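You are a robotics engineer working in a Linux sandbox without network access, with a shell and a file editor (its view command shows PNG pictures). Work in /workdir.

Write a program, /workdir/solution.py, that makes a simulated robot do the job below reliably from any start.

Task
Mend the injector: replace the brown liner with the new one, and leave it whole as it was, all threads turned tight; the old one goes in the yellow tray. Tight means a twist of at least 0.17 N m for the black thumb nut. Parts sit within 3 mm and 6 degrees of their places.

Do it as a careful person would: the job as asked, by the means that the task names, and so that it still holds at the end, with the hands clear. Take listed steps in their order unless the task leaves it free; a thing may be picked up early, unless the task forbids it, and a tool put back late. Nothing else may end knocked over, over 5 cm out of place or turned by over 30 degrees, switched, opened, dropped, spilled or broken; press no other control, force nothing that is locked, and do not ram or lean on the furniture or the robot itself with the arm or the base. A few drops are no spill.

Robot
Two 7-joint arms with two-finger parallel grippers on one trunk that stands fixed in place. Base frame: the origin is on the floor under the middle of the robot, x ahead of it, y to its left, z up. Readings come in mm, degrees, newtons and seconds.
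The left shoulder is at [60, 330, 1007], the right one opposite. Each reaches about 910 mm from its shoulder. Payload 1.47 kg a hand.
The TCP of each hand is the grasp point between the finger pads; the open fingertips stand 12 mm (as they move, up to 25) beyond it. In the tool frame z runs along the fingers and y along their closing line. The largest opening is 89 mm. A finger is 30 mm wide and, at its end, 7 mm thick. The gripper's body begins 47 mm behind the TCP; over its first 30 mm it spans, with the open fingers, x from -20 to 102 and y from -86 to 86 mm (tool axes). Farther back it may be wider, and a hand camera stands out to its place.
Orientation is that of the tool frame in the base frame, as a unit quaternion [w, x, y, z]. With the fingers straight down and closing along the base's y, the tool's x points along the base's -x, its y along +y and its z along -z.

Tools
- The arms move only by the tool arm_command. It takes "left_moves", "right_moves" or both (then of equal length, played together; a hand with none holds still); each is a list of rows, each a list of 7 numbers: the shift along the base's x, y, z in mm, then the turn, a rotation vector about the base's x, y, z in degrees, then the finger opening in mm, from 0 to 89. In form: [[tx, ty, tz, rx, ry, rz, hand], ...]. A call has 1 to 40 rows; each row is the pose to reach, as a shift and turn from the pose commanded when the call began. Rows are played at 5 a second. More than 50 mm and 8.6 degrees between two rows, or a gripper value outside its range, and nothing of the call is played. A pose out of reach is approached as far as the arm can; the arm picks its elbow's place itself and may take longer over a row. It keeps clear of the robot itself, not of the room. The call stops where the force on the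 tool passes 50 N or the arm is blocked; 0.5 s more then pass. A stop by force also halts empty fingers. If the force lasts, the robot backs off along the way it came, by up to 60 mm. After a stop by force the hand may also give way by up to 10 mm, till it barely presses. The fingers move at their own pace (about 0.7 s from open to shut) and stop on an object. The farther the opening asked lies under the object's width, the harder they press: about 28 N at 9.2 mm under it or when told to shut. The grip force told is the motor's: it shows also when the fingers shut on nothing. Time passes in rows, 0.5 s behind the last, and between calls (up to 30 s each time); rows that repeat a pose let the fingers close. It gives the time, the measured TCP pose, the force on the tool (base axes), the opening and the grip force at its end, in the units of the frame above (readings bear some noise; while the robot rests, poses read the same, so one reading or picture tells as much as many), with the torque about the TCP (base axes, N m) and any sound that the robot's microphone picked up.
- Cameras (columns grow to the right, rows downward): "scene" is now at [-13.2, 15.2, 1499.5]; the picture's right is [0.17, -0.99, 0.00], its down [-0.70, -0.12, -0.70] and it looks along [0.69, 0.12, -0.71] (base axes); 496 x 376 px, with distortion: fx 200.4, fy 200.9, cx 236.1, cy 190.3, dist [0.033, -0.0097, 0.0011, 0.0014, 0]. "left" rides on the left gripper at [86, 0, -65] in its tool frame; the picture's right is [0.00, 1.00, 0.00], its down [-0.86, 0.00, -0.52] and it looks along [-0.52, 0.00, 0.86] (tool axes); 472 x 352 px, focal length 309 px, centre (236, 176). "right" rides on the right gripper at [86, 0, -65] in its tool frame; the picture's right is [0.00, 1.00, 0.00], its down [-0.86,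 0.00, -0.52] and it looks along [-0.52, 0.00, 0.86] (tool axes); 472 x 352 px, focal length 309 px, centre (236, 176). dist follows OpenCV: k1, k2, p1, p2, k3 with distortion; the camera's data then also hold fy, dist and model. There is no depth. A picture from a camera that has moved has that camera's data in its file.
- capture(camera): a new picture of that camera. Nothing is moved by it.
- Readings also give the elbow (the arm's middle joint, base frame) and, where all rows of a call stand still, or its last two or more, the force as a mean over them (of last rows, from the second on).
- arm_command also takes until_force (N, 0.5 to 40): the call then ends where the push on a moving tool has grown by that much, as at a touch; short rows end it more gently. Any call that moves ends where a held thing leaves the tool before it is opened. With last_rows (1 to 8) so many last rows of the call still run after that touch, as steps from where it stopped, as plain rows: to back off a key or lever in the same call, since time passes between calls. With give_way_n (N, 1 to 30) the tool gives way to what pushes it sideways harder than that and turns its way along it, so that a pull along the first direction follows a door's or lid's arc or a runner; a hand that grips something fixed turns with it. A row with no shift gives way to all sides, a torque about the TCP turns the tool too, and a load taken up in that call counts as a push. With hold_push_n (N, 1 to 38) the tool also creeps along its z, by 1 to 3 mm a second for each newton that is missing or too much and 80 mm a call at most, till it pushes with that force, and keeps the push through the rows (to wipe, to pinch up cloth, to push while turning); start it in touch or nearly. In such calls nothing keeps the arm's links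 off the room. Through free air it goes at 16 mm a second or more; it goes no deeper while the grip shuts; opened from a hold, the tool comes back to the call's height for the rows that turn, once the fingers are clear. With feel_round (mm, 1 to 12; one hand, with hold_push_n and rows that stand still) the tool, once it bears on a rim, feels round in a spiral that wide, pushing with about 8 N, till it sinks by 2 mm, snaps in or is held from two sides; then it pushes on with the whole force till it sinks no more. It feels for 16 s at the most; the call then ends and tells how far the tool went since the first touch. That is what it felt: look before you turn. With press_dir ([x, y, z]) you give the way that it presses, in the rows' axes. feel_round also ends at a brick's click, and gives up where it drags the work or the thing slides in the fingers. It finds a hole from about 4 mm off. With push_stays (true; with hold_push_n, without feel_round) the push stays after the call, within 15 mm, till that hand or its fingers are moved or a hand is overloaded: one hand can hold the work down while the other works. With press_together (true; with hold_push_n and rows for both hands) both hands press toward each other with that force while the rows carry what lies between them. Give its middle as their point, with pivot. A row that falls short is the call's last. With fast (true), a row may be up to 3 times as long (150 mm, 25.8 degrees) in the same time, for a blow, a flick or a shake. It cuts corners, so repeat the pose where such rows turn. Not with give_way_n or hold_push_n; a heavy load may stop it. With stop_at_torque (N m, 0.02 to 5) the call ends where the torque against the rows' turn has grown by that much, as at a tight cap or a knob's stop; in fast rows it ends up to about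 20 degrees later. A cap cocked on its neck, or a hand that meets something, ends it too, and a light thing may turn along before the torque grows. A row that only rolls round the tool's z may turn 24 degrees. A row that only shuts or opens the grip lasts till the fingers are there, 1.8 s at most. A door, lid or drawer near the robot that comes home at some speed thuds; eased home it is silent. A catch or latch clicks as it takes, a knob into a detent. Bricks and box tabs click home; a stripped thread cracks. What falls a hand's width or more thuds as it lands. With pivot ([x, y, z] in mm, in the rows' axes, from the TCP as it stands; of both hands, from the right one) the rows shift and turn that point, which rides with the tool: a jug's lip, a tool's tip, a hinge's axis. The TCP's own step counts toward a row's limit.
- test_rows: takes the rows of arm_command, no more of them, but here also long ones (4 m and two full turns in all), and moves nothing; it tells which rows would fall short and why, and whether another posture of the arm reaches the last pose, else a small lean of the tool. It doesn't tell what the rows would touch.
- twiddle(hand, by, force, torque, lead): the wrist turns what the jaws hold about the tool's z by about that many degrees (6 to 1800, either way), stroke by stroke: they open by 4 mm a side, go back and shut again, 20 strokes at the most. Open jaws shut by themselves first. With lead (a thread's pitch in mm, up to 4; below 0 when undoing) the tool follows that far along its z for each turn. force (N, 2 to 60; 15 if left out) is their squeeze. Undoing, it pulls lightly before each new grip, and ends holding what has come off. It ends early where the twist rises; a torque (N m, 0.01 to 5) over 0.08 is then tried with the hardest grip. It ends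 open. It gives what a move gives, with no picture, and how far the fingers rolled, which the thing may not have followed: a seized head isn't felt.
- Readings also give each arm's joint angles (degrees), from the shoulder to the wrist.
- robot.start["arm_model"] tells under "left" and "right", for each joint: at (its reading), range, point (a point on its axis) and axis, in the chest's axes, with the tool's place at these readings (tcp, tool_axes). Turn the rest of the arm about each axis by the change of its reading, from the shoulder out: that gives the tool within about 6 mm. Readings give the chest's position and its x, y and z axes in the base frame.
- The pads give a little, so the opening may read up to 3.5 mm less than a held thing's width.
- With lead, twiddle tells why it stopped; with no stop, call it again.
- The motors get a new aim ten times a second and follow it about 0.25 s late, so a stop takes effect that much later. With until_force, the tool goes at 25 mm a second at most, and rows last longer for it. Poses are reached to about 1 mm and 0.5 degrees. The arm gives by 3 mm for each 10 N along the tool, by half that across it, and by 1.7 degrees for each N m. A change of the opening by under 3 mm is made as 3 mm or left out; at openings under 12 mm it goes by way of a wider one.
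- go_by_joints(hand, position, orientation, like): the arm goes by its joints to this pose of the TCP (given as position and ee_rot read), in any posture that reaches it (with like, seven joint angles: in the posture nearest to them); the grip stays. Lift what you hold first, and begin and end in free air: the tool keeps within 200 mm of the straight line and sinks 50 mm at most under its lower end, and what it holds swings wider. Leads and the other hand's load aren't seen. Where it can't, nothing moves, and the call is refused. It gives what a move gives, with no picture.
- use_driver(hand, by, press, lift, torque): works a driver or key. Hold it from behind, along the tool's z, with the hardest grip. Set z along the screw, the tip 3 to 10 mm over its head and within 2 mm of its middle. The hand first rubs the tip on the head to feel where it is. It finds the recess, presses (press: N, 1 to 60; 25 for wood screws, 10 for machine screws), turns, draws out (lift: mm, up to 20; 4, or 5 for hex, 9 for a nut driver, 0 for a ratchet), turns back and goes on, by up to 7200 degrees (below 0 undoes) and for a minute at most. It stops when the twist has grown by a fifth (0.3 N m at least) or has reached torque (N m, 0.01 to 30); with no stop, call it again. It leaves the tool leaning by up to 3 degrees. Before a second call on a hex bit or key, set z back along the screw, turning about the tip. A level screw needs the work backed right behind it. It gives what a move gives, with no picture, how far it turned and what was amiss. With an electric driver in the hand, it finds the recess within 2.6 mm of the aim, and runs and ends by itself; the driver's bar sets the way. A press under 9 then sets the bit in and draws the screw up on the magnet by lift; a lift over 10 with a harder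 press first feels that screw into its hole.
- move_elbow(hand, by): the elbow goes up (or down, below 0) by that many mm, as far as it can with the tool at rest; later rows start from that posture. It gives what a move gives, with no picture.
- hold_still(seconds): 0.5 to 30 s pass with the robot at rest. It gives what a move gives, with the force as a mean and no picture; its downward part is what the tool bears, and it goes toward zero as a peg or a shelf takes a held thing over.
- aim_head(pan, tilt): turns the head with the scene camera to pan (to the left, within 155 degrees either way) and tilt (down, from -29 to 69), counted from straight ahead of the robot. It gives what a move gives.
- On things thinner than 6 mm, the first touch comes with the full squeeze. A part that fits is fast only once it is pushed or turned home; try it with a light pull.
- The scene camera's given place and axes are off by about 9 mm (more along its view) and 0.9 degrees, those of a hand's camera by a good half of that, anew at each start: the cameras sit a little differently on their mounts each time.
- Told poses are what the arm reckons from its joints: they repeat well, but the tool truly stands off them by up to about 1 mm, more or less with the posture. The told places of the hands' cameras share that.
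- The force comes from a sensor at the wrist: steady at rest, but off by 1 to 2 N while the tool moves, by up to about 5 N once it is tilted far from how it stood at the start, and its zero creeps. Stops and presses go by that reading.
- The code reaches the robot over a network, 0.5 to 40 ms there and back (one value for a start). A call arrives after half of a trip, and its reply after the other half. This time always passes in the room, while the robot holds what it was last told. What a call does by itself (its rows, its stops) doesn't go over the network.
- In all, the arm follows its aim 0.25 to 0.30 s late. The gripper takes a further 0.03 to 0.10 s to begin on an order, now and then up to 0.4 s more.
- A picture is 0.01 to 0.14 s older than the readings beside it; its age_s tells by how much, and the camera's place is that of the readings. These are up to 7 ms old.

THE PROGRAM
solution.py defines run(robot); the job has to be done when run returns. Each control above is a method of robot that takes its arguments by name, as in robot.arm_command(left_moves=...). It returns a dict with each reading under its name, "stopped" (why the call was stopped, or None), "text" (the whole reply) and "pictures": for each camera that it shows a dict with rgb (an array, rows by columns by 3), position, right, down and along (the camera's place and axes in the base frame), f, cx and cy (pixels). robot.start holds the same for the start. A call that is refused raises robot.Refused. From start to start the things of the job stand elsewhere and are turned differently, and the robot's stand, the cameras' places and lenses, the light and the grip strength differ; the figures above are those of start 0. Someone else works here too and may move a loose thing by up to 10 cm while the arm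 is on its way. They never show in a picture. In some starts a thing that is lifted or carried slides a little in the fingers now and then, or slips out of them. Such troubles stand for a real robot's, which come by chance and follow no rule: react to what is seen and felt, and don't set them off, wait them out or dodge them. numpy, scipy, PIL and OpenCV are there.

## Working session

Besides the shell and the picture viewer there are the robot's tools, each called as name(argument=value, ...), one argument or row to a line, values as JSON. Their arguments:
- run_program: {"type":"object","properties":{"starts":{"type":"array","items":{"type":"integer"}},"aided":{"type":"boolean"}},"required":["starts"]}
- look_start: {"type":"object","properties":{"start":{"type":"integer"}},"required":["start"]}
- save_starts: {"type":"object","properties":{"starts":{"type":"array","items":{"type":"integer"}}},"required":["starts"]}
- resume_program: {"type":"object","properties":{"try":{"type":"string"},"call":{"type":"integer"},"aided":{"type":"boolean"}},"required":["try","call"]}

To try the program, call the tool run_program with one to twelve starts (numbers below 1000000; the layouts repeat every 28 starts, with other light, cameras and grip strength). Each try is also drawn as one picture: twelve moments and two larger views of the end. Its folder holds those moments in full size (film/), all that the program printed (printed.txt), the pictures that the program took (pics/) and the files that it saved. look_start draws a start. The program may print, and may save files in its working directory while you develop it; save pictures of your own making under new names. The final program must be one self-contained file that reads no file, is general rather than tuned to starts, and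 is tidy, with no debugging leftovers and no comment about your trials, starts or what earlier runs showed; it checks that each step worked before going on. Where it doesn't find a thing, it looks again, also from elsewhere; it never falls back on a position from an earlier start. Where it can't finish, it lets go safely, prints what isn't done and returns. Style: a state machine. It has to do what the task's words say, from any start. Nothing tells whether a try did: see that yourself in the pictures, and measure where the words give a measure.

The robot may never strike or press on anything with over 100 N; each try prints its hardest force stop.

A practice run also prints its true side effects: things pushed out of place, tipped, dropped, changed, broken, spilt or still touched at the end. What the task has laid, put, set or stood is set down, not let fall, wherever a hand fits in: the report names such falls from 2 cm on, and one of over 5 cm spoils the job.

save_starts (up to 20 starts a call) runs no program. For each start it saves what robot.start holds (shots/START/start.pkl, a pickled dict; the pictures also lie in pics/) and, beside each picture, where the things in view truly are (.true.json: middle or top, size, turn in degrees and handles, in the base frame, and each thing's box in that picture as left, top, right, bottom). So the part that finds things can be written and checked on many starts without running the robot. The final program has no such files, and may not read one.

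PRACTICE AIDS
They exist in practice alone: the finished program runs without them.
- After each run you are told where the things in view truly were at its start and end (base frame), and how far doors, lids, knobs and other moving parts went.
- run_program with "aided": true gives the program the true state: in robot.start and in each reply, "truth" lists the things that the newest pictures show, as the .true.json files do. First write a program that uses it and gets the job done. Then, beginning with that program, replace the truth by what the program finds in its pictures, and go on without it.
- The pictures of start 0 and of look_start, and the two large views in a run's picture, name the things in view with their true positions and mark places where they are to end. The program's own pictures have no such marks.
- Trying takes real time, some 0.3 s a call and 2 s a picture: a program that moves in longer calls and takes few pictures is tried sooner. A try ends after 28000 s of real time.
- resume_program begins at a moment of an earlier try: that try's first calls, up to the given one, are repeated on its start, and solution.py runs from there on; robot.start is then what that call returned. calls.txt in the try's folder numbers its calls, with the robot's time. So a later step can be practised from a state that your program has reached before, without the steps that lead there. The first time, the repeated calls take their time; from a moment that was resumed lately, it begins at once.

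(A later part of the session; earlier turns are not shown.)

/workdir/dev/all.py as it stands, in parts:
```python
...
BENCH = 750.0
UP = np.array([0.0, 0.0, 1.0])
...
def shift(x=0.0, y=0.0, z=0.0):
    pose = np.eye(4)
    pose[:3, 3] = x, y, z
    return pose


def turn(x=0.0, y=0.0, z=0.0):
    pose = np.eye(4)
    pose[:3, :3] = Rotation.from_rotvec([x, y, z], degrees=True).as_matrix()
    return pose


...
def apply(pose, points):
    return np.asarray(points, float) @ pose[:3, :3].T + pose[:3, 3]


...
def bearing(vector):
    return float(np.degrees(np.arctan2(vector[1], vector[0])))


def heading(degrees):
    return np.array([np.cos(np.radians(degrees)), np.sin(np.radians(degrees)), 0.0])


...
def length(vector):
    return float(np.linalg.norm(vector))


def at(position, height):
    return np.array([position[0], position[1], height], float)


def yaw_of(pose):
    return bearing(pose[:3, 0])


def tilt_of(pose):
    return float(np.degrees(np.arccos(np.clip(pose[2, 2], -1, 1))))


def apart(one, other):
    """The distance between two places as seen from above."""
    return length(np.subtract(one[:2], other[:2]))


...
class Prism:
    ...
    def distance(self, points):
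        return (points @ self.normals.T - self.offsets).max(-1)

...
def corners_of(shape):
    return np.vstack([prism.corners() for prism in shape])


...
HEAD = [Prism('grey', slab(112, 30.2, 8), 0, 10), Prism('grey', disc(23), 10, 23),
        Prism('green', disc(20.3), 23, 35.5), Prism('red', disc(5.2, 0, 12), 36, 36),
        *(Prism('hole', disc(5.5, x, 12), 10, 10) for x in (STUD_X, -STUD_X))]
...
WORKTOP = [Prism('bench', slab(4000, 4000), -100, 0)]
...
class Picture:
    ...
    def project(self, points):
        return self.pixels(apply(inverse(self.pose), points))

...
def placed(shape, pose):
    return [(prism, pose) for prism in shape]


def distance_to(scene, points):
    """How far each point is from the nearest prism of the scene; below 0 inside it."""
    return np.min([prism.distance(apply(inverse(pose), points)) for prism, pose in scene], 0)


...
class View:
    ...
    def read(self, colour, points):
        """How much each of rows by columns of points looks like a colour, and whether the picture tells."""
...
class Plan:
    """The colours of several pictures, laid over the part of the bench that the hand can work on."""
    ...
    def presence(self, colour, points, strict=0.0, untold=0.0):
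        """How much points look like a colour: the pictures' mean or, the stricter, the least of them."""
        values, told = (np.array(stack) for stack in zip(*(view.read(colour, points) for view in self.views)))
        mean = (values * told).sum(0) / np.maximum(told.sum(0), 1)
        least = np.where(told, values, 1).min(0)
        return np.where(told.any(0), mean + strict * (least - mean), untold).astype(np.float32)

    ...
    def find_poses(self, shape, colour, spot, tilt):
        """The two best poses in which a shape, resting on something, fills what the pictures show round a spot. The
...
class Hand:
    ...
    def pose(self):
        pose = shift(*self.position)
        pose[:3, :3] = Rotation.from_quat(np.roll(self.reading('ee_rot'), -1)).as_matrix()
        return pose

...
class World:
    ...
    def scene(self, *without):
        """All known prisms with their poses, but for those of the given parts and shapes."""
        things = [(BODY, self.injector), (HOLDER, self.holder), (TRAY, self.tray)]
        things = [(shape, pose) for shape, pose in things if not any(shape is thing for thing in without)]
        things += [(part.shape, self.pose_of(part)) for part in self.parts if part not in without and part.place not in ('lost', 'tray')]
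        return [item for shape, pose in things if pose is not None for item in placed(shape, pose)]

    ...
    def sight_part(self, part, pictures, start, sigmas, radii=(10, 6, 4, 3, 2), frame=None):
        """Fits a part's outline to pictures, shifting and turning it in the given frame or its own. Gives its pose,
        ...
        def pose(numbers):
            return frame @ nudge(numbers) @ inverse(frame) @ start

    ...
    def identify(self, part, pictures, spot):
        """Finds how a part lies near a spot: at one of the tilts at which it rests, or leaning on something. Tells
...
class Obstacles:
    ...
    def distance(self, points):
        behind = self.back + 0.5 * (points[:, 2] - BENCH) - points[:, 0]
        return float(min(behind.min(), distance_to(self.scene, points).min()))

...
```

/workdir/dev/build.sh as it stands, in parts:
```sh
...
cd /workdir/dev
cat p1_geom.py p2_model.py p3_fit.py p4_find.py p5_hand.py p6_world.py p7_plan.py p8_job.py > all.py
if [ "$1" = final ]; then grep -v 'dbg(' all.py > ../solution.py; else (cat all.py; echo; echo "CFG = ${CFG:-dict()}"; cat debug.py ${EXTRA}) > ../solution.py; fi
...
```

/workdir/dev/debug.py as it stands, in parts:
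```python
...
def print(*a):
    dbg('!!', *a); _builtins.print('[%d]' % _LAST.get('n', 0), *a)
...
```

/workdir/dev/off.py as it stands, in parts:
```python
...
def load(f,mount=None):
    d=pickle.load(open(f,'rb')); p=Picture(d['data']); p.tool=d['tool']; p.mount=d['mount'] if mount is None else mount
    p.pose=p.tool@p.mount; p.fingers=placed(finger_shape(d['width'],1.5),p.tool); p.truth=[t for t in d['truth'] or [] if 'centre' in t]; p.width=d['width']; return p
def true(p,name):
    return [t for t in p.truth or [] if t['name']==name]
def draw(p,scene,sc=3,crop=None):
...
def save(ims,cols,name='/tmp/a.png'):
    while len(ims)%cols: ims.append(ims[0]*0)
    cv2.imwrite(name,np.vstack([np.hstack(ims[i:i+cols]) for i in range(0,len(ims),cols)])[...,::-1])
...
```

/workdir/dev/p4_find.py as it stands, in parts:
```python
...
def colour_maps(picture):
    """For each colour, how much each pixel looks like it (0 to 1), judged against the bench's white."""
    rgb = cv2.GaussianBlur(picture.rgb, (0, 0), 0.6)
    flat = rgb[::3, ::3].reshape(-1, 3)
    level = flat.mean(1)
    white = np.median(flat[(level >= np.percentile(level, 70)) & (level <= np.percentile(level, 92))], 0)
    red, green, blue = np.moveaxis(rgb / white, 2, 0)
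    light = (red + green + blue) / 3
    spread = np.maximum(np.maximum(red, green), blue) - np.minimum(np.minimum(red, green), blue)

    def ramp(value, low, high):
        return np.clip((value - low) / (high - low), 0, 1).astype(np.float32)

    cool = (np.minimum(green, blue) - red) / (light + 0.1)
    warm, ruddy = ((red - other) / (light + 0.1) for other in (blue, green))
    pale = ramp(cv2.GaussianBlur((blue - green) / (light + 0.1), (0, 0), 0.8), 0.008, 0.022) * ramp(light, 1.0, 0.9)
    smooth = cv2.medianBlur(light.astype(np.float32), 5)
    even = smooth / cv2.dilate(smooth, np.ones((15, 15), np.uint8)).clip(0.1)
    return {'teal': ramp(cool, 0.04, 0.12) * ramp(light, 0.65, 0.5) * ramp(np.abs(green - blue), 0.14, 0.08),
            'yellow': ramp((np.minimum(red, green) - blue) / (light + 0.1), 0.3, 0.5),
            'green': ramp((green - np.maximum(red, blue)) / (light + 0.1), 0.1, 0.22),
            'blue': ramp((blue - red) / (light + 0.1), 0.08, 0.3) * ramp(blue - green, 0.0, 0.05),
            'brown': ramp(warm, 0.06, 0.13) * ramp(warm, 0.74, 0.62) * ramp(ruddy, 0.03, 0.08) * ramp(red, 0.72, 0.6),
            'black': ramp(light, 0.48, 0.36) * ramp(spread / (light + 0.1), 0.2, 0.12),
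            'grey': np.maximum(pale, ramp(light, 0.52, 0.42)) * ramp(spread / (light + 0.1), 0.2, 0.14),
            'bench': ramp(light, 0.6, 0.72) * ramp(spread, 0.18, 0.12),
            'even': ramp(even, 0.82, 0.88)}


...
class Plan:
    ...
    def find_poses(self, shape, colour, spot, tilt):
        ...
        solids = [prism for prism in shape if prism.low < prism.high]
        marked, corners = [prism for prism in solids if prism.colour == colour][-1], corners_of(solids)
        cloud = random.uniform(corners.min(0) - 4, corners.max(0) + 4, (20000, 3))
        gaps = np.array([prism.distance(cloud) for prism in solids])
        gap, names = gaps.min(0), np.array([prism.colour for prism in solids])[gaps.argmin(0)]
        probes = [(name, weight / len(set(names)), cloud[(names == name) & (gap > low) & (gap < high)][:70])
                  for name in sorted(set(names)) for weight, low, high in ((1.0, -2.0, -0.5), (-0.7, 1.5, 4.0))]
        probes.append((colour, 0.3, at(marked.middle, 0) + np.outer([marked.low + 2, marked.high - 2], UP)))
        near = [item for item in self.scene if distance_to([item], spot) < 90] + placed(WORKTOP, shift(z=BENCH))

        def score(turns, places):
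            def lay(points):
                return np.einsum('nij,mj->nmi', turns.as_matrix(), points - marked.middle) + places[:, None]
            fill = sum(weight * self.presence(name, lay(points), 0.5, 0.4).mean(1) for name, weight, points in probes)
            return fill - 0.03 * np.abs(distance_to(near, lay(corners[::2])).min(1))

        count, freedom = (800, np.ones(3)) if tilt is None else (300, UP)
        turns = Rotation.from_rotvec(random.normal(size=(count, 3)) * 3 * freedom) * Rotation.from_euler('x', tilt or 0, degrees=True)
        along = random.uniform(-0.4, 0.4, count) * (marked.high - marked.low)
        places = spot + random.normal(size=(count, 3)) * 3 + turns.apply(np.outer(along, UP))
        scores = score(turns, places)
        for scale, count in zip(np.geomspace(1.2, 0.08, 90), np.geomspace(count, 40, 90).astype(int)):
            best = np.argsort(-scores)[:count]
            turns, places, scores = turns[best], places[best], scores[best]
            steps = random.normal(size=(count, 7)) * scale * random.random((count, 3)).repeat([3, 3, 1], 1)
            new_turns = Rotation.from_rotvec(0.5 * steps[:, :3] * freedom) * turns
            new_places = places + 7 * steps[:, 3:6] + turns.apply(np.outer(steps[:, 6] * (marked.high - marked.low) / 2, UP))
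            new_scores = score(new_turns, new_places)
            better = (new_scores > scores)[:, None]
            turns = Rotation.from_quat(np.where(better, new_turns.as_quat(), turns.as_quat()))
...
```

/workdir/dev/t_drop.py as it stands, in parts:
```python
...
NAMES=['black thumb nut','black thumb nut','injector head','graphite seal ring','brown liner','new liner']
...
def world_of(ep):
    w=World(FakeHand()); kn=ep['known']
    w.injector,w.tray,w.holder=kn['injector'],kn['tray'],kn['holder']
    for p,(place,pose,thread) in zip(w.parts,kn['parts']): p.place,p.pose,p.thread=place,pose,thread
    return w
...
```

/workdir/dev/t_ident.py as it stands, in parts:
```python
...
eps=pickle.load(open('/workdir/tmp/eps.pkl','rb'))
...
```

```bash
cd /workdir/runs; for s in 61 63 65; do echo "== $s"; grep "found\|head bench\|held\|choice" 022_start$s/log.txt | sed -n '7,22p' | cut -c1-130 | grep -v choice | head -12; done;  awk '/\[255 /,/\[279 /' 022_start61/log.txt | grep -v "lost\|again" | cut -c1-130 | head -50
```

```text
== 61
[130 277s v21] found the head astray [593.6   6.7 780.2] 0.0 44.95
[135 310s v21] held [-0.  -0.1 14.8] 22.9 -0.0 False
[162 352s v29] found the head bench [660.6 -10.2 768. ] 0.0 0.0
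[168 378s v30] held [ 0.3 -0.2 22.4] 15.1 0.0 True
[184 410s v31] held [12.9  0.3 23.4] 6.1 -45.0 False
== 63
[126 266s v21] found the head bench [623.3 -28.7 768. ] 0.0 0.0
[133 297s v22] held [ 0.5  0.  22.1] 15.1 0.0 True
[150 332s v23] held [13.1  0.5 23.7] 6.1 -45.0 False
[176 378s v28] held [-0.   0.  22.3] 6.3 -0.0 True
[203 424s v32] held [ 0.1 -0.2 22. ] 15.5 -0.0 True
[220 449s v36] the head bench [ 0.1  0.2  0.  -0.  -0.  -0.1] 0.34 181
[239 471s v44] found the head bench [623.4 -28.3 768. ] 0.0 0.0
== 65
[133 288s v21] found the head astray [616.5 142.3 780.2] 0.0 -69.8
[138 322s v21] held [ 0.2 -0.1 14.6] 22.8 0.0 False
[165 367s v29] found the head bench [710.1 150.1 768. ] 0.0 0.0
[172 397s v30] held [ 0.3  0.3 22.6] 15.0 0.0 True
[189 430s v31] held [12.5  0.1 23.5] 5.9 -45.0 False
[255 528s v44] the head bench [ 0.1 -0.1 -0.   0.  -0.  -0.2] 0.37 199
[255 528s v44] !! take: the head isn't where it was
[255 528s v44] == recover the head
[256 529s v44] == search the head
[266 539s v48] the injector [ 0.4  0.1 -0.6] 0.93 835
[266 539s v48] the tray [-1.7  0.6 -1.4] 0.57 226
[266 539s v48] speck [660. -10. 782.] 0.53 -0.0
[274 550s v52] speck [660. -10. 766.] 0.55 -0.0
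[274 550s v52] fit 0 0.67 0.38 0.5
[274 550s v52] fit 0 0.21 -0.01 0.53
[274 550s v52] fit 0 0.21 -0.03 0.53
[274 550s v52] fit 0 0.19 -0.09 0.54
[274 550s v52] fit 0 0.2 -0.23 0.56
[274 550s v52] fit 0 0.19 -3.27 0.54
[274 550s v52] fit 0 0.18 -3.99 0.55
[274 550s v52] fit 0 0.18 -3.93 0.54
[274 550s v52] fit 0 0.19 -3.95 0.54
[274 550s v52] fit 0 0.18 -3.93 0.54
[274 550s v52] fit 0 0.18 -0.66 0.55
[274 550s v52] fit 0 0.18 -0.15 0.55
[274 550s v52] fit 0 0.18 -0.22 0.55
[274 550s v52] fit 0 0.22 -0.08 0.54
[274 550s v52] fit 0 0.22 -0.03 0.53
[274 550s v52] fit 101 0.07 4.72 0.91
[274 550s v52] fit 101 0.08 2.93 0.87
[274 550s v52] fit 180 0.06 -0.52 0.92
[274 550s v52] fit 180 0.07 0.36 0.87
[274 550s v52] fit 180 0.07 -2.1 0.72
[274 550s v52] fit 180 0.06 -3.79 0.56
[274 550s v52] fit 180 0.05 -3.13 0.51
[274 550s v52] fit 180 0.03 -0.99 0.93
[274 550s v52] fit 180 0.04 -1.4 0.5
[274 550s v52] fit 180 0.03 -0.77 0.66
[274 550s v52] fit 180 0.03 -0.4 0.62
[274 550s v52] fit 180 0.04 -0.83 0.48
[274 550s v52] fit 180 0.05 -0.7 0.6
[274 550s v52] fit 180 0.05 -1.76 0.51
[274 550s v52] fit 180 0.06 -2.3 0.51
[274 550s v52] fit 180 0.04 -4.82 0.85
[274 550s v52] fit 180 0.07 -0.04 0.94
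[274 550s v52] fit None 0.26 -3.71 0.44
[274 550s v52] fit None 0.1 -5.32 0.61
[274 550s v52] found the head bench [660.6 -10.4 768. ] 0.0 0.0
[274 550s v52] choice [660.6 -10.4 786.7] 243.28 0.0 0.0 True
[274 550s v52] == take the head
[279 570s v54] the head bench [ 0.1  0.2 -0.   0.  -0.   0. ] 0.33 177
```

```bash
cd /workdir/dev; cat > t_x.py <<'EOF'
exec(open('/workdir/dev/off.py').read())
ims=[]
for run,vs in (('022_start61',(43,44)),('022_start63',(35,36))):
  for v in vs:
    f=f'/workdir/runs/{run}/v{v:03d}.pkl'; p=load(f); k=pickle.load(open(f,'rb'))['known']; pose=k['parts'][2][1]
    print(pose[:3,3],yaw_of(pose),[ (t['centre'],t.get('turn')) for t in true(p,'injector head')])
    ims.append(draw(p,placed(HEAD,pose),sc=2)[::1,::1])
save(ims,2)
im=cv2.imread('/tmp/a.png'); cv2.imwrite('/tmp/a.png',cv2.resize(im,None,fx=0.75,fy=0.75,interpolation=cv2.INTER_AREA))
EOF
python3 t_x.py
```

```text
[660.59 -10.24 750.  ] 63.31805174178659 [([661.0, -10.0, 768.0], None)]
[660.59 -10.24 750.  ] 63.31805174178659 [([661.0, -10.0, 768.0], None)]
[623.28 -28.69 750.  ] 54.57017184819258 [([623.0, -27.0, 768.0], None)]
[623.28 -28.69 750.  ] 54.57017184819258 [([623.0, -27.0, 768.0], None)]
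```

View /tmp/a.png

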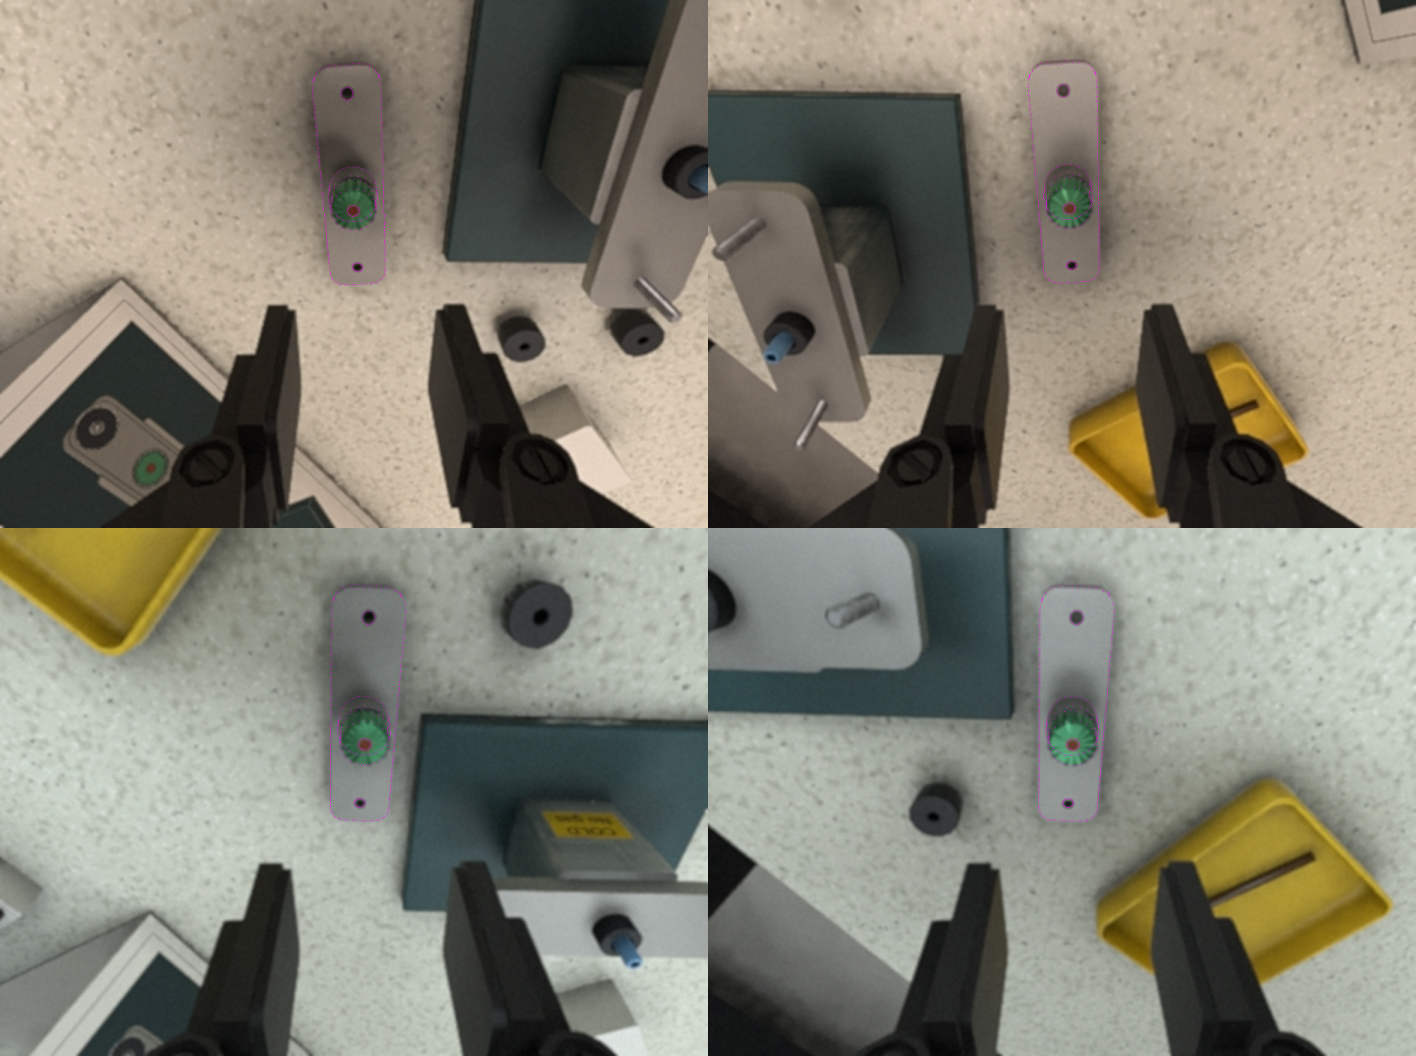

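```bash
cd /workdir/runs; awk '/DROP/,/search: /' 022_start70/log.txt | grep -v " lost \| fit \(0\|101\|180\) 0.[012]\|again\|the injector \[\|the tray \[" | cut -c1-150 | head -24; echo; grep "found\|DROP\|!!\|held" 022_start69/log.txt | cut -c1-130 | tail -32; echo; grep -B5 -A4 "come to rest" 022_start77/log.txt | cut -c1-150;  awk '$1>=90 && $1<=96' 022_start77/trace.txt | cut -c1-260
```

```text
[119 276s v16] DROP the head 12
[121 281s v16] !! park: it slipped out of the fingers
[121 281s v16] == recover the head
[122 282s v16] == search the head
[132 293s v20] speck [604. 100. 792.] 0.53 -0.03
[140 304s v24] speck [604. 100. 782.] 0.55 -0.0
[140 304s v24] fit None 0.15 2.24 0.68
[140 304s v24] fit None 0.14 0.19 0.83
[149 330s v28] speck [602. 100. 782.] 0.6 -0.03
[157 342s v32] speck [618. 142. 753.] 0.86 -0.02
[165 354s v36] speck [604. 102. 792.] 0.53 -0.42
[165 354s v36] fit None 0.13 -3.17 0.81
[165 354s v36] fit None 0.12 -1.65 0.86
[165 354s v36] speck [600.  90. 792.] 0.73 -0.04
[174 379s v40] speck [602.  98. 782.] 0.63 -0.03
[182 390s v44] speck [608.  70. 766.] 0.48 -0.06
[190 403s v48] speck [602.  98. 782.] 0.55 -0.29
[190 403s v48] fit None 0.15 0.55 0.7
[190 403s v48] fit None 0.14 -1.36 0.8
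[190 403s v48] speck [608. 122. 804.] 0.34 -0.01
[198 425s v52] speck [602. 100. 782.] 0.56 -0.23
[198 425s v52] fit None 0.16 0.4 0.77
[198 425s v52] fit None 0.14 -4.27 0.82
[207 452s v56] speck [604. 102. 782.] 0.72 -0.03

[53 112s v11] held [-0.3  0.1 14.6] 24.0 0.0 True
[92 220s v12] held [-0.7  0.3 15. ] 24.5 0.0 True
[107 254s v13] held [-0.2  0.4 14.5] 22.8 0.0 True
[108 257s v13] DROP the head 1
[110 261s v13] !! park: it slipped out of the fingers
[136 295s v22] held [ 0.9 -0.1 14.2] 22.8 0.0 True
[150 326s v23] held [-0.3 -0.5 22.4] 15.1 0.0 True
[169 363s v24] held [13.1  0.2 23.3] 6.0 -45.0 False
[195 409s v29] held [ 0.  -0.4 22.7] 6.5 0.0 True
[221 460s v33] !! take: the fingers shut to 6.0 mm instead of 15.7
[241 486s v41] found the seal ring bench [ 645.  -133.1  754.3] 0.0 0.0
[252 510s v43] held [-12.4   0.   23. ] 15.1 -20.0 False
[280 556s v51] found the seal ring bench [668.6 190.2 754.3] 0.0 0.0
[291 581s v53] held [-13.3  -0.4  23.6] 15.1 -40.0 False
[319 624s v61] found the seal ring bench [659.7 149.8 754.3] 0.0 0.0
[331 652s v63] held [-13.2   0.   23. ] 15.1 -40.0 False
[360 695s v71] found the seal ring bench [660.6 150.1 754.3] 0.0 0.0
[371 721s v73] held [-13.7   0.7  23.3] 15.6 -40.0 False
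[399 765s v81] found the seal ring bench [658.1 150.8 754.3] 0.0 0.0
[408 788s v83] held [ 0.2  0.1 21.6] 16.1 0.0 True
[433 830s v87] held [ 0.8  0.2 14.2] 22.8 0.0 True
[435 834s v87] DROP the head 1
[437 836s v87] !! fit: it slipped out of the fingers
[456 859s v95] found the head astray [530.3  12.3 780.8] 0.0 -128.39
[462 898s v95] held [ 0.6  0.4 14.8] 22.8 -0.0 False
[490 943s v103] found the head bench [469.8 -10.2 768. ] 0.0 0.0
[499 975s v105] held [ 0.1 -0.2 14.5] 22.8 0.0 True
[523 1018s v109] held [ 0.5  0.  16.3] 25.2 -0.0 True
[570 1135s v115] held [ 0.5 -0.3 17.1] 24.7 -0.0 True
[679 1315s v125] !! The injector is mended.

[90 217s v12] off after 8
[90 217s v12] held [-0.3 -0.2 14.5] 24.3 0.0 True
[91 219s v12] == park the second thumb nut
[91 219s v12] choice [660.3 200.  777.8] 167.77 0.0
[95 234s v12] short 0.0
[95 234s v12] !! park: the second thumb nut didn't come to rest on the bench
[95 234s v12] == recover the second thumb nut
[96 236s v12] == search the second thumb nut
[104 245s v16] again injector 0.62 [ 3.5 -1.1  0. ] 1.02
[104 245s v16] the injector [-0.8  3.2 -0.9] 0.95 483
90 217.2 arm 5x[ 0.   0.   4.   0.   0.   0.  14.4] until_force=3.0 -> [522.3, 165.3, 872.7] w24.3 g25 F[-0.3, 0.0, -0.2] T[0.0, -0.04, 0.01] J[23, 11, -3, 120, 1, 50, 134] 
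91 219.2 arm 7x[ 0.   0.  14.   0.   0.   0.  14.4] until_force=6.0 -> [522.2, 165.2, 887.2] w24.3 g25 F[-0.1, 0.5, -0.1] T[-0.06, -0.02, 0.0] J[23, 10, -3, 119, 1, 52, 134] 
92 220.5 arm 2x[ 0.   0.  16.6  0.1 -0.3 -0.  14.4] -> [522.3, 165.1, 903.6] w24.3 g25 F[-0.4, 0.1, -0.4] T[0.0, -0.06, 0.0] J[23, 8, -3, 118, 0, 54, 135] 
93 224.5 arm 17x[ 138.    34.9    0.2    0.     0.3 -127.6   14.4] -> [660.4, 200.1, 904.3] w24.0 g24 F[-0.3, 0.3, -0.6] T[-0.03, -0.04, 0.0] J[5, 32, 10, 84, -6, 64, 4] 
94 229.8 arm 24x[  -0.1   -0.1 -111.5    0.     0.     0.    14.4] until_force=4.0 -> [660.0, 199.8, 792.1] w24.0 g24 F[0.2, 0.0, -0.4] T[0.02, 0.03, 0.01] J[6, 40, 8, 91, -7, 50, 5] 
95 234.0 arm 18x[  0.3   0.2 -19.3   0.    0.    0.   14.4] until_force=3.0 -> [660.5, 199.6, 773.7] w24.0 g24 F[0.5, -0.2, 1.2] T[0.02, -0.03, 0.01] J[6, 42, 8, 91, -7, 48, 4] 
96 235.6 arm 5x[  0.    0.  130.1   0.    0.   -0.   14.4] -> [660.8, 200.2, 904.3] w24.0 g24 F[0.0, 0.0, -0.6] T[0.01, 0.01, 0.01] J[5, 32, 9, 85, -5, 64, 3] 
```

```bash
cd /workdir/dev; cat > t_x.py <<'EOF'
exec(open('/workdir/dev/off.py').read())
ims=[]
for v in (21,22,23,24):
    f=f'/workdir/runs/022_start70/v{v:03d}.pkl'; p=load(f)
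    c=p.project(np.array([605,100,779.]))
    im=p.rgb.astype('u1'); x,y=int(c[0]),int(c[1]); im=np.pad(im,((120,120),(120,120),(0,0)))[y:y+240,x:x+240]
    ims.append(cv2.resize(im,None,fx=1.4,fy=1.4,interpolation=cv2.INTER_CUBIC))
print(true(p,'injector head'))
save(ims,4)
EOF
python3 t_x.py
```

```text
[{'name': 'injector head', 'centre': [605.0, 100.0, 779.0], 'size': [112.0, 30.0, 36.0], 'yaw': 19.0, 'tilt': 12, 'foot_top_z': [750.0, 808.0]}]
```

View /tmp/a.png

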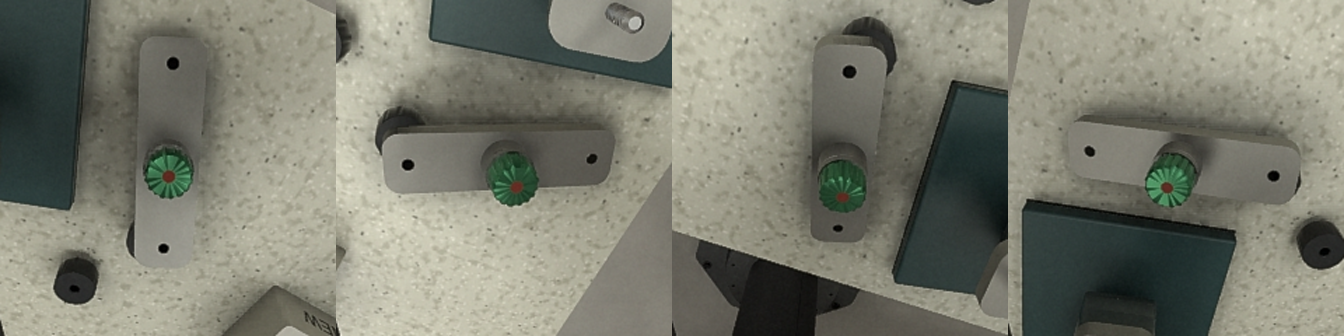

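```bash
cd /workdir/dev; cat t_ident.py t_drop.py; python3 -c "
import pickle; e=pickle.load(open('/workdir/tmp/eps.pkl','rb')); print(len(e), e[0])" | cut -c1-600
```

```text
__name__='x'
exec(open('/workdir/dev/t_drop.py').read())
eps=pickle.load(open('/workdir/tmp/eps.pkl','rb'))
def dbg(*a): pass
kind=sys.argv[1]
sel=[int(a) for a in sys.argv[2:]] or range(len(eps))
for i in sel:
    ep=eps[i]; w=world_of(ep); part=w.parts[ep['k']]
    pics=[load(f) for k in kind.split('+') for f in ep[k]]; c=np.array(ep['t']['centre'],float)
    rng=np.random.default_rng(i)
    spot=c+rng.normal(size=3)*[2,2,4]
    if ep['k']==2: spot=c+[0,0,12]
    if ep['k']>3 and ep['t']['tilt']==90: spot=spot+heading(ep['t']['yaw']+90)*28
    fits=[]
    sp=w.sight_part
    def rec(*a,**k):
        r=sp(*a,**k); fits.append(r); return r
    w.sight_part=rec
    t0=time.time()
    if apart(spot,w.injector[:3,3])<90:
        try: w.sight_injector(*pics)
        except Trouble as e: print('  inj',e)
        seated=w.is_seated(part,pics); s='SEATED' if seated else 'ns%.2f'%fits[-1][1]; fits.clear()
    else: s=''
    ok=w.identify(part,pics,spot)
    mid=(corners_of(part.shape).min(0)+corners_of(part.shape).max(0))/2
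    def err(pose):
        cs=apply(pose,corners_of(part.shape)); return length(apply(pose,mid)-c)
    def tl(pose): return min(tilt_of(pose),180-tilt_of(pose)) if part.reversible else tilt_of(pose)
    good=ok and abs(tl(part.pose)-ep['t']['tilt'])<6 and err(part.pose)<2.5
    print('  ' if good else 'XX',i,part.name[4:9],'z',c[2],'tilt',ep['t']['tilt'],s,'->',('t%.0f e%.1f'%(tl(part.pose),err(part.pose)) if ok else None),'|',' '.join('(t%.0f e%.0f %.2f)'%(tl(p),err(p),sh) for p,sh in sorted(fits,key=lambda f:-f[1])[:4]),'%.0fs'%(time.time()-t0),flush=True)
exec(open('/workdir/dev/off.py').read())
import os
NAMES=['black thumb nut','black thumb nut','injector head','graphite seal ring','brown liner','new liner']
class FakeHand: pose=np.eye(4); pitch=0.0
def episodes(pattern):
    for run in sorted(glob.glob(pattern)):
        groups=[]
        for f in sorted(glob.glob(run+'/v*.pkl')):
            d=pickle.load(open(f,'rb'))
            if not d['tag']: continue
            kind,k=d['tag']
            if kind=='high' and (not groups or len(groups[-1]['high'])==4): groups.append(dict(run=run,k=k,high=[],close=[],oblique=[],known=d['known']))
            groups[-1][kind].append(f)
        yield from groups
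def world_of(ep):
    w=World(FakeHand()); kn=ep['known']
    w.injector,w.tray,w.holder=kn['injector'],kn['tray'],kn['holder']
    for p,(place,pose,thread) in zip(w.parts,kn['parts']): p.place,p.pose,p.thread=place,pose,thread
    return w
def truths(ep,kinds=('close','oblique')):
    out={}
    for kind in kinds:
        for f in ep[kind]:
            for t in load(f).truth:
                if t['name']==NAMES[ep['k']]: out[tuple(t['centre'])]=t
    return list(out.values())
if __name__=='__main__':
    eps=[]
    for ep in list(episodes('/workdir/runs/015_start*'))+list(episodes('/workdir/runs/016_start*')):
        if not ep['close']: continue
        spot=np.mean([load(f).tool[:3,3] for f in ep['close']],0)
        ts=truths(ep)
        if not ts: continue
        t=min(ts,key=lambda t:apart(t['centre'],spot)); ep['t']=t; ep['all']=ts
        w=world_of(ep); ep['local']=apply(inverse(w.injector),t['centre'])
        if ep['k']==2 and abs(ep['local'][2]-94)<3: continue
        print(len(eps),ep['run'][-11:],ep['k'],t['centre'],'local',ep['local'].round(),'tilt',t['tilt'],'yaw',t['yaw'],'off',round(apart(t['centre'],spot)))
        eps.append(ep)
    pickle.dump(eps,open('/workdir/tmp/eps.pkl','wb'))
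53 {'run': '/workdir/runs/015_start0', 'k': 0, 'high': ['/workdir/runs/015_start0/v012.pkl', '/workdir/runs/015_start0/v013.pkl', '/workdir/runs/015_start0/v014.pkl', '/workdir/runs/015_start0/v015.pkl'], 'close': ['/workdir/runs/015_start0/v016.pkl', '/workdir/runs/015_start0/v017.pkl', '/workdir/runs/015_start0/v018.pkl', '/workdir/runs/015_start0/v019.pkl'], 'oblique': ['/workdir/runs/015_start0/v020.pkl', '/workdir/runs/015_start0/v021.pkl', '/workdir/runs/015_start0/v022.pkl', '/workdir/runs/015_start0/v023.pkl'], 'known': {'injector': array([[ 1.76191428e-01, -9.84355922e-01,  0.00000000
         6.69813955e+02],
       [ 9.84355922e-01,  1.76191428e-01,  0.00000000e+00,
         2.50355901e+02],
       [ 0.00000000e+00,  0.00000000e+00,  1.00000000e+00,
         7.50000000e+02],
       [ 0.00000000e+00,  0.00000000e+00,  0.00000000e+00,
         1.00000000e+00]]), 'tray': array([[  1.,   0.,   0., 716.],
       [  0.,   1.,   0.,  16.],
       [  0.,   0.,   1., 750.],
       [  0.,   0.,   0.,   1.]]), 'holder': array([[  1.,   0.,   0., 742.],
       [  0.,   1.,   0., 424.],
       [  0.,   0.,   1., 750.],
       [  0.,   0.,   0.,   1.]]), 'parts': [('lost', array([[ 4.17306968e-01, -9.08745647e-01,  6.02032806e-03,
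         6.49770542e+02],
       [ 9.08764993e-01,  4.17305121e-01, -1.61971831e-03,
         3.79494224e+02],
       [-1.04040177e-03,  6.14698313e-03,  9.99980566e-01,
         8.13300232e+02],
       [ 0.00000000e+00,  0.00000000e+00,  0.00000000e+00,
         1.00000000e+00]]), 'off'), ('injector', None, 'on'), ('injector', None, None), ('injector', None, None), ('injector', None, None), ('holder', array([[  1.,   0.,   0., 742.],
       [  0.,   1.,   0., 424.],
       [  0.,   0.,   1., 754.],
       [  0.,   0.,   0.,   1.]]), None)], 'part': 0}, 't': {'name': 'black thumb nut', 'centre': [649.0, 378.0, 760.0], 'size': [25.0, 25.0, 20.0], 'yaw': -103.0, 'tilt': 0, 'foot_top_z': [750.0, 770.0]}, 'all': [{'name': 'black thumb nut', 'centre': [649.0, 378.0, 760.0], 'size': [25.0, 25.0, 20.0], 'yaw': -103.0, 'tilt': 0, 'foot_top_z': [750.0, 770.0]}, {'name': 'black thumb nut', 'centre': [662.0, 206.0, 846.0], 'size': [25.0, 25.0, 20.0], 'yaw': -100.0, 'tilt': 0, 'foot_top_z': [836.0, 856.0]}], 'local': array([121.97998475,  42.97813573,  10.        ])}
```

```bash
cd /workdir/dev; cat > t_ep.py <<'EOF'
__name__='x'
exec(open('/workdir/dev/t_drop.py').read())
def dbg(*a): pass
def inspections(pattern,ks=(2,)):
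    """groups of four close pictures taken by inspect, with the truth of the lost part"""
    out=[]
    for run in sorted(glob.glob('/workdir/runs/'+pattern)):
        log=open(run+'/log.txt').read().split('\n'); seen=set()
        for a,b in zip(log,log[1:]):
            if ' speck ' in a and ' lost [' in b:
                v=int(b.split('v')[1].split(']')[0]); fs=[f'{run}/v{k:03d}.pkl' for k in range(v-3,v+1)]
                kn=pickle.load(open(fs[-1],'rb'))['known']; k=kn['part']
                if k not in ks: continue
                spot=np.array([float(x) for x in a.split('speck [')[1].split(']')[0].split()])
                ts=[t for f in fs for t in load(f).truth if t['name']==NAMES[k]]
                if not ts: continue
                t=min(ts,key=lambda t:apart(t['centre'],spot))
                if apart(t['centre'],spot)>45 or tuple(t['centre']) in seen: continue
                seen.add(tuple(t['centre'])); out.append(dict(run=run,k=k,close=fs,known=kn,t=t,spot=spot))
    return out
def check(i,ep):
    w=world_of(ep); part=w.parts[ep['k']]; pics=[load(f) for f in ep['close']]; c=np.array(ep['t']['centre'],float)
    spot=ep.get('spot',c+[0,0,12]); fits=[]; sp=w.sight_part
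    def rec(*a,**k):
        r=sp(*a,**k); fits.append(r); return r
    w.sight_part=rec; t0=time.time()
    ok=w.identify(part,pics,spot)
    err=lambda pose: length(apply(pose,part.middle)-c)
    tl=lambda pose: min(tilt_of(pose),180-tilt_of(pose)) if part.reversible else tilt_of(pose)
    good=ok and abs(tl(part.pose)-ep['t']['tilt'])<6 and err(part.pose)<2.5
    print('  ' if good else 'XX',i,ep['run'].split('/')[-1],part.name[4:9],'z',c[2],'tilt',ep['t']['tilt'],'->',('t%.0f e%.1f'%(tl(part.pose),err(part.pose)) if ok else None),'|',' '.join('(t%.0f e%.0f %.2f)'%(tl(p),err(p),sh) for p,sh in sorted(fits,key=lambda f:-f[1])[:3]),'%.0fs'%(time.time()-t0),flush=True)
EOF
cat > t_x.py <<'EOF'
exec(open('/workdir/dev/t_ep.py').read())
ep=inspections('022_start70')[0]; w=world_of(ep); part=w.head; pics=[load(f) for f in ep['close']]
plan=Plan(pics,w.scene(part)); spot=ep['spot']
for tilt in (0,None):
    for pose in plan.find_poses(part.shape,part.colour,spot,tilt):
        print(tilt,apply(pose,part.middle),tilt_of(pose),yaw_of(pose),bearing(pose[:3,2]))
        frame=shift(*apply(pose,part.core.mean(0)))
        for radii in ((6,3,2,2),(10,6,3,2,2),(14,10,6,3,2,2)):
            f,sh=w.sight_part(part,pics,pose,[3,3,3,8,8,6],radii,frame); print('   ',radii,apply(f,part.middle),tilt_of(f),yaw_of(f),sh)
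ims=[np.dstack([(v.maps['grey']*255).astype('u1'),(v.maps['green']*255).astype('u1'),(v.maps['black']*255).astype('u1')]) for v in plan.views]
save(ims,4)
EOF
OMP_NUM_THREADS=1 python3 t_x.py
```

```text
0 [600.59  97.49 773.93] 0.0 162.58586174329886 0.0
    (6, 3, 2, 2) [600.89  98.68 777.99] 2.763470863394209 165.8370787993975 0.20748663101604278
    (10, 6, 3, 2, 2) [600.92  98.81 778.08] 2.8883434628068834 165.90925275804216 0.202991452991453
    (14, 10, 6, 3, 2, 2) [600.79  97.31 778.01] 3.604390887493023 169.68529311440344 0.19957081545064378
None [601.89  90.75 782.22] 52.67953217005672 -11.572065166103073 87.21480420225222
    (6, 3, 2, 2) [602.02  90.76 783.73] 47.810961310914706 -7.99757020251683 0.15030674846625766
    (10, 6, 3, 2, 2) [603.06  90.67 783.77] 47.01057167800048 -6.288735250978023 0.17202072538860103
    (14, 10, 6, 3, 2, 2) [603.58  91.16 782.53] 38.42166525663764 -6.428098752983639 0.1692466460268318
None [595.42  95.39 783.39] 44.82971302429913 -78.62217464851211 23.961893977645712
    (6, 3, 2, 2) [595.23  95.32 782.48] 43.860417701783504 -76.6584765441493 0.1393188854489164
    (10, 6, 3, 2, 2) [595.06  95.57 782.34] 43.99496895196609 -76.53933765968578 0.142263759086189
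    (14, 10, 6, 3, 2, 2) [593.57  95.82 783.66] 53.506979415801425 -74.65266219842773 0.13735691987513007
```

View /tmp/a.png

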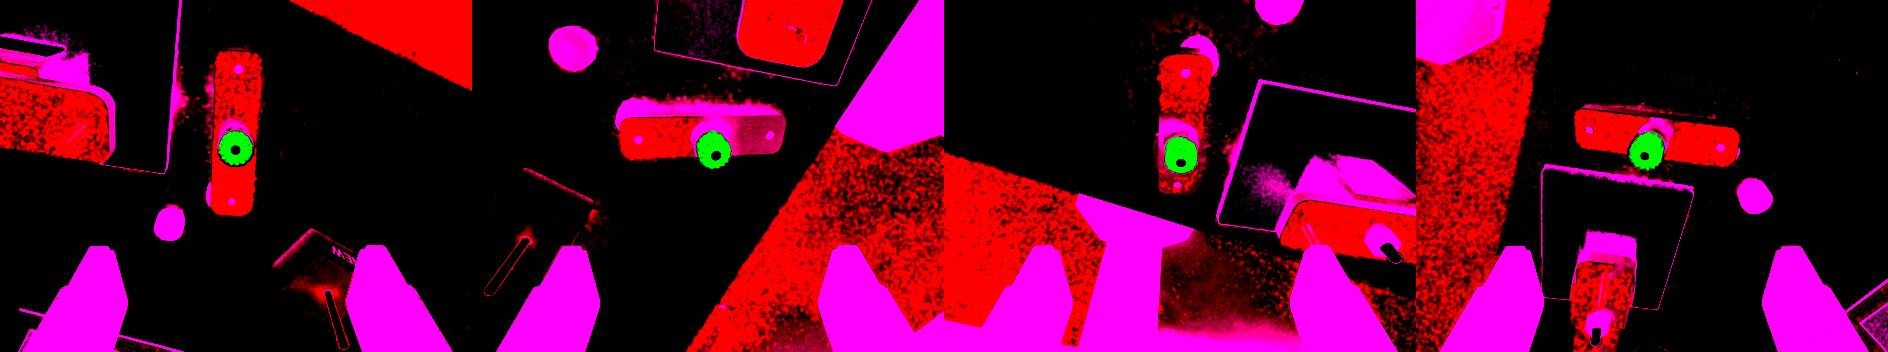

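```bash
cd /workdir/dev; cat > t_x.py <<'EOF'
exec(open('/workdir/dev/t_ep.py').read())
import inspect as I
ep=inspections('022_start70')[0]; w=world_of(ep); part=w.head; pics=[load(f) for f in ep['close']]
plan=Plan(pics,w.scene(part)); spot=ep['spot']
T=shift(605,100,779)@turn(z=19)@turn(y=-12)@shift(*-part.middle)
f,sh=w.sight_part(part,pics,T,[3,3,3,8,8,6],(6,3,2,2),shift(605,100,779)); print(apply(f,part.middle),tilt_of(f),yaw_of(f),sh); T=f
print([ (p.pose[:3,3]) for p in w.nuts])
shape=HEAD; colour='green'
random = np.random.default_rng(0)
solids = [prism for prism in shape if prism.low < prism.high]
marked, corners = [prism for prism in solids if prism.colour == colour][-1], corners_of(solids)
cloud = random.uniform(corners.min(0) - 4, corners.max(0) + 4, (20000, 3))
gaps = np.array([prism.distance(cloud) for prism in solids])
gap, names = gaps.min(0), np.array([prism.colour for prism in solids])[gaps.argmin(0)]
probes = [(name, weight / len(set(names)), cloud[(names == name) & (gap > low) & (gap < high)][:70])
          for name in sorted(set(names)) for weight, low, high in ((1.0, -2.0, -0.5), (-0.7, 1.5, 4.0))]
probes.append((colour, 0.3, at(marked.middle, 0) + np.outer([marked.low + 2, marked.high - 2], UP)))
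near = [item for item in plan.scene if distance_to([item], spot) < 90] + placed(WORKTOP, shift(z=BENCH))
for pose in [T]+plan.find_poses(shape,colour,spot,0)+plan.find_poses(shape,colour,spot,None):
    vals=[plan.presence(name,apply(pose,points)[None],0.5,0.4).mean() for name,weight,points in probes]
    print(np.array(vals),sum(v*p[1] for v,p in zip(vals,probes)),distance_to(near,apply(pose,corners[::2])).min(),tilt_of(pose))
EOF
OMP_NUM_THREADS=1 python3 t_x.py
```

```text
[604.09  99.1  778.89] 11.568636457300382 18.935402961671823 0.5339412360688957
[array([649.89, 109.57, 750.  ]), array([700.04,  79.79, 750.  ])]
[0.85 0.15 0.49 0.44 0.25] 0.54149437 0.03833458828012226 11.568636457300382
[0.71 0.23 0.23 0.14 0.96] 0.6311444 -0.07022036465261827 0.0
[0.82 0.27 0.28 0.2  0.98] 0.68373585 0.1104997772841898 52.67953217005672
[0.86 0.2  0.13 0.1  0.97] 0.68194866 0.06728955838411821 44.82971302429913
```

```bash
cd /workdir/dev; cat >> t_x.py <<'EOF'
ims=[]
for p in pics:
    c=p.project(np.array([605,100,779.])); x,y=int(c[0]),int(c[1])
    im=draw(p,placed(HEAD,T),sc=2); ims.append(np.pad(im,((200,200),(200,200),(0,0)))[2*y:2*y+400,2*x:2*x+400])
save(ims,4)
EOF
OMP_NUM_THREADS=1 python3 t_x.py >/dev/null
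```

```text
(no output)
```

View /tmp/a.png

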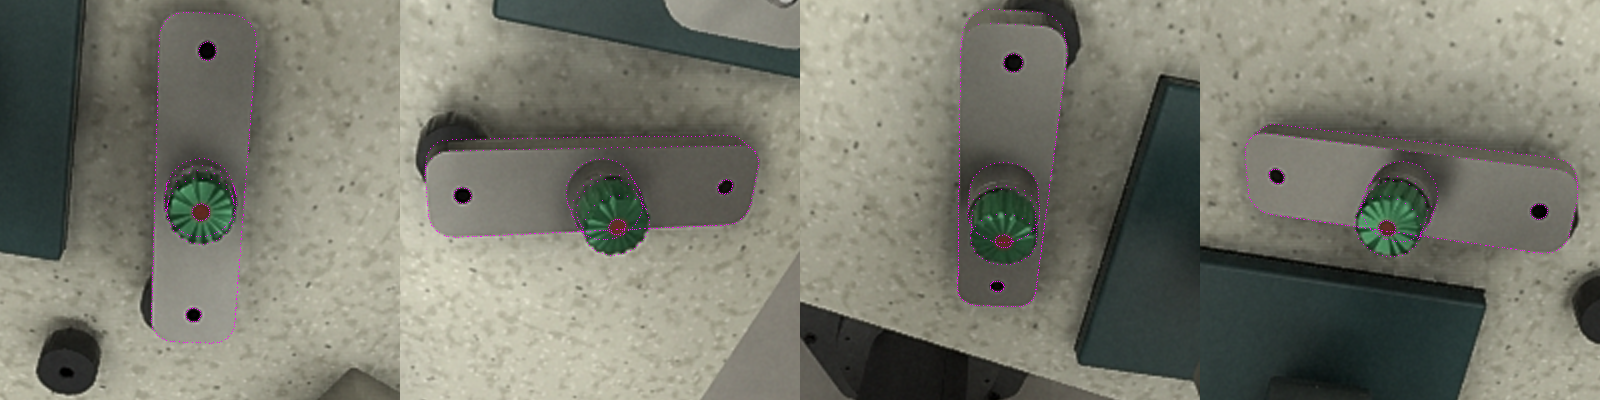

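```bash
cd /workdir/dev; cp p4_find.py /tmp/p4_old.py; python3 - <<'EOF'
p='p4_find.py'; s=open(p).read()
old=s[s.index("        cloud = random.uniform("):s.index("        near = [item for item in self.scene")]
new="""        cloud = random.uniform(corners.min(0) - 4, corners.max(0) + 4, (20000, 3))
        gaps = np.array([prism.distance(cloud) for prism in solids])
        gap, names = gaps.min(0), np.array([prism.colour for prism in solids])[gaps.argmin(0)]
        beside = (np.min([prism.distance(cloud * [1, 1, 0] + prism.middle * UP) for prism in solids], 0) > 1.5) | (names == colour)
        probes = [(name, weight / len(set(names)), cloud[(names == name) & chosen][:70]) for name in sorted(set(names))
                  for weight, chosen in ((1.0, (gap > -2) & (gap < -0.5)), (-0.7, (gap > 1.5) & (gap < 4) & beside))]
        probes.append((colour, 0.3, at(marked.middle, 0) + np.outer([marked.low + 2, marked.high - 2], UP)))
"""
s=s.replace(old,new)
s=s.replace("""'green': ramp((green - np.maximum(red, blue)) / (light + 0.1), 0.1, 0.22),""","""'green': cv2.morphologyEx(ramp((green - np.maximum(red, blue)) / (light + 0.1), 0.1, 0.22), cv2.MORPH_CLOSE, np.ones((13, 13))),""")
s=s.replace("""        count, freedom = (800, np.ones(3)) if tilt is None else (300, UP)""","""        count, freedom = (3000, np.ones(3)) if tilt is None else (300, UP)""")
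s=s.replace("np.geomspace(count, 40, 90).astype(int)","np.geomspace(min(count, 600), 40, 90).astype(int)")
open(p,'w').write(s)
EOF
cat > t_all.py <<'EOF'
exec(open('/workdir/dev/t_ep.py').read())
if sys.argv[1]=='make':
    eps=pickle.load(open('/workdir/tmp/eps.pkl','rb'))
    for ep in eps:
        c=np.array(ep['t']['centre'],float); ep['spot']=c+[0,0,12] if ep['k']==2 else c+(heading(ep['t']['yaw']+90)*28 if ep['k']>3 and ep['t']['tilt']==90 else 0)
    for pat in sys.argv[2:]: eps+=inspections(pat,range(6))
    pickle.dump(eps,open('/workdir/tmp/eps2.pkl','wb'))
    from collections import Counter; print(len(eps),sorted(Counter((e['k'],e['t']['tilt']) for e in eps).items()))
else:
    eps=pickle.load(open('/workdir/tmp/eps2.pkl','rb')); sel=[i for i,e in enumerate(eps) if eval(sys.argv[1],dict(k=e['k'],t=e['t']['tilt'],i=i,z=e['t']['centre'][2]))]
    for i in sel[int(sys.argv[2])::int(sys.argv[3])]: check(i,eps[i])
EOF
cat > t_all.sh <<'EOF'
export OMP_NUM_THREADS=1; n=$(nproc); for j in $(seq 0 $((n-1))); do timeout 560 python3 t_all.py "$1" $j $n > /tmp/ta$j.txt 2>&1 & done; wait; cat /tmp/ta[0-9]*.txt | sort -k2 -n
EOF
nproc; python3 t_all.py make '018_start[0-689]*' '020_start*' '022_start*'; rm -f /tmp/ta*.txt; bash t_all.sh "k==2 and (t>2 or i%4==0)"
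```

```text
2
144 [((0, 0), 8), ((0, 90), 1), ((0, 180), 3), ((1, 0), 6), ((1, 90), 46), ((1, 180), 4), ((2, 0), 32), ((2, 12), 1), ((2, 100), 2), ((3, 0), 18), ((3, 90), 1), ((4, 90), 11), ((5, 0), 7), ((5, 90), 4)]
   45 016_start7 head z 763.0 tilt 100 -> t101 e1.7 | (t101 e2 0.57) (t101 e2 0.57) (t129 e8 0.20) 14s
   112 020_start40 head z 768.0 tilt 0 -> t0 e0.9 | (t0 e1 0.77) (t0 e1 0.77) (t0 e1 0.32) 11s
   115 020_start47 head z 775.0 tilt 100 -> t101 e1.3 | (t101 e1 0.74) (t100 e1 0.74) (t119 e11 0.24) 14s
   116 020_start47 head z 768.0 tilt 0 -> t0 e0.7 | (t0 e1 0.75) (t0 e1 0.74) (t0 e1 0.74) 13s
   120 022_start59 head z 768.0 tilt 0 -> t0 e0.6 | (t0 e1 0.60) (t0 e1 0.59) (t0 e1 0.26) 13s
   124 022_start63 head z 768.0 tilt 0 -> t0 e1.7 | (t1 e2 0.62) (t0 e2 0.61) (t0 e2 0.61) 13s
   135 022_start70 head z 779.0 tilt 12 -> t12 e1.3 | (t12 e1 0.54) (t0 e4 0.24) (t0 e4 0.22) 13s
   136 022_start75 head z 780.0 tilt 0 -> t0 e0.6 | (t0 e1 0.81) (t0 e1 0.81) (t0 e1 0.81) 14s
   140 022_start81 head z 768.0 tilt 0 -> t0 e0.4 | (t0 e0 0.80) (t0 e0 0.80) (t0 e0 0.80) 11s
```

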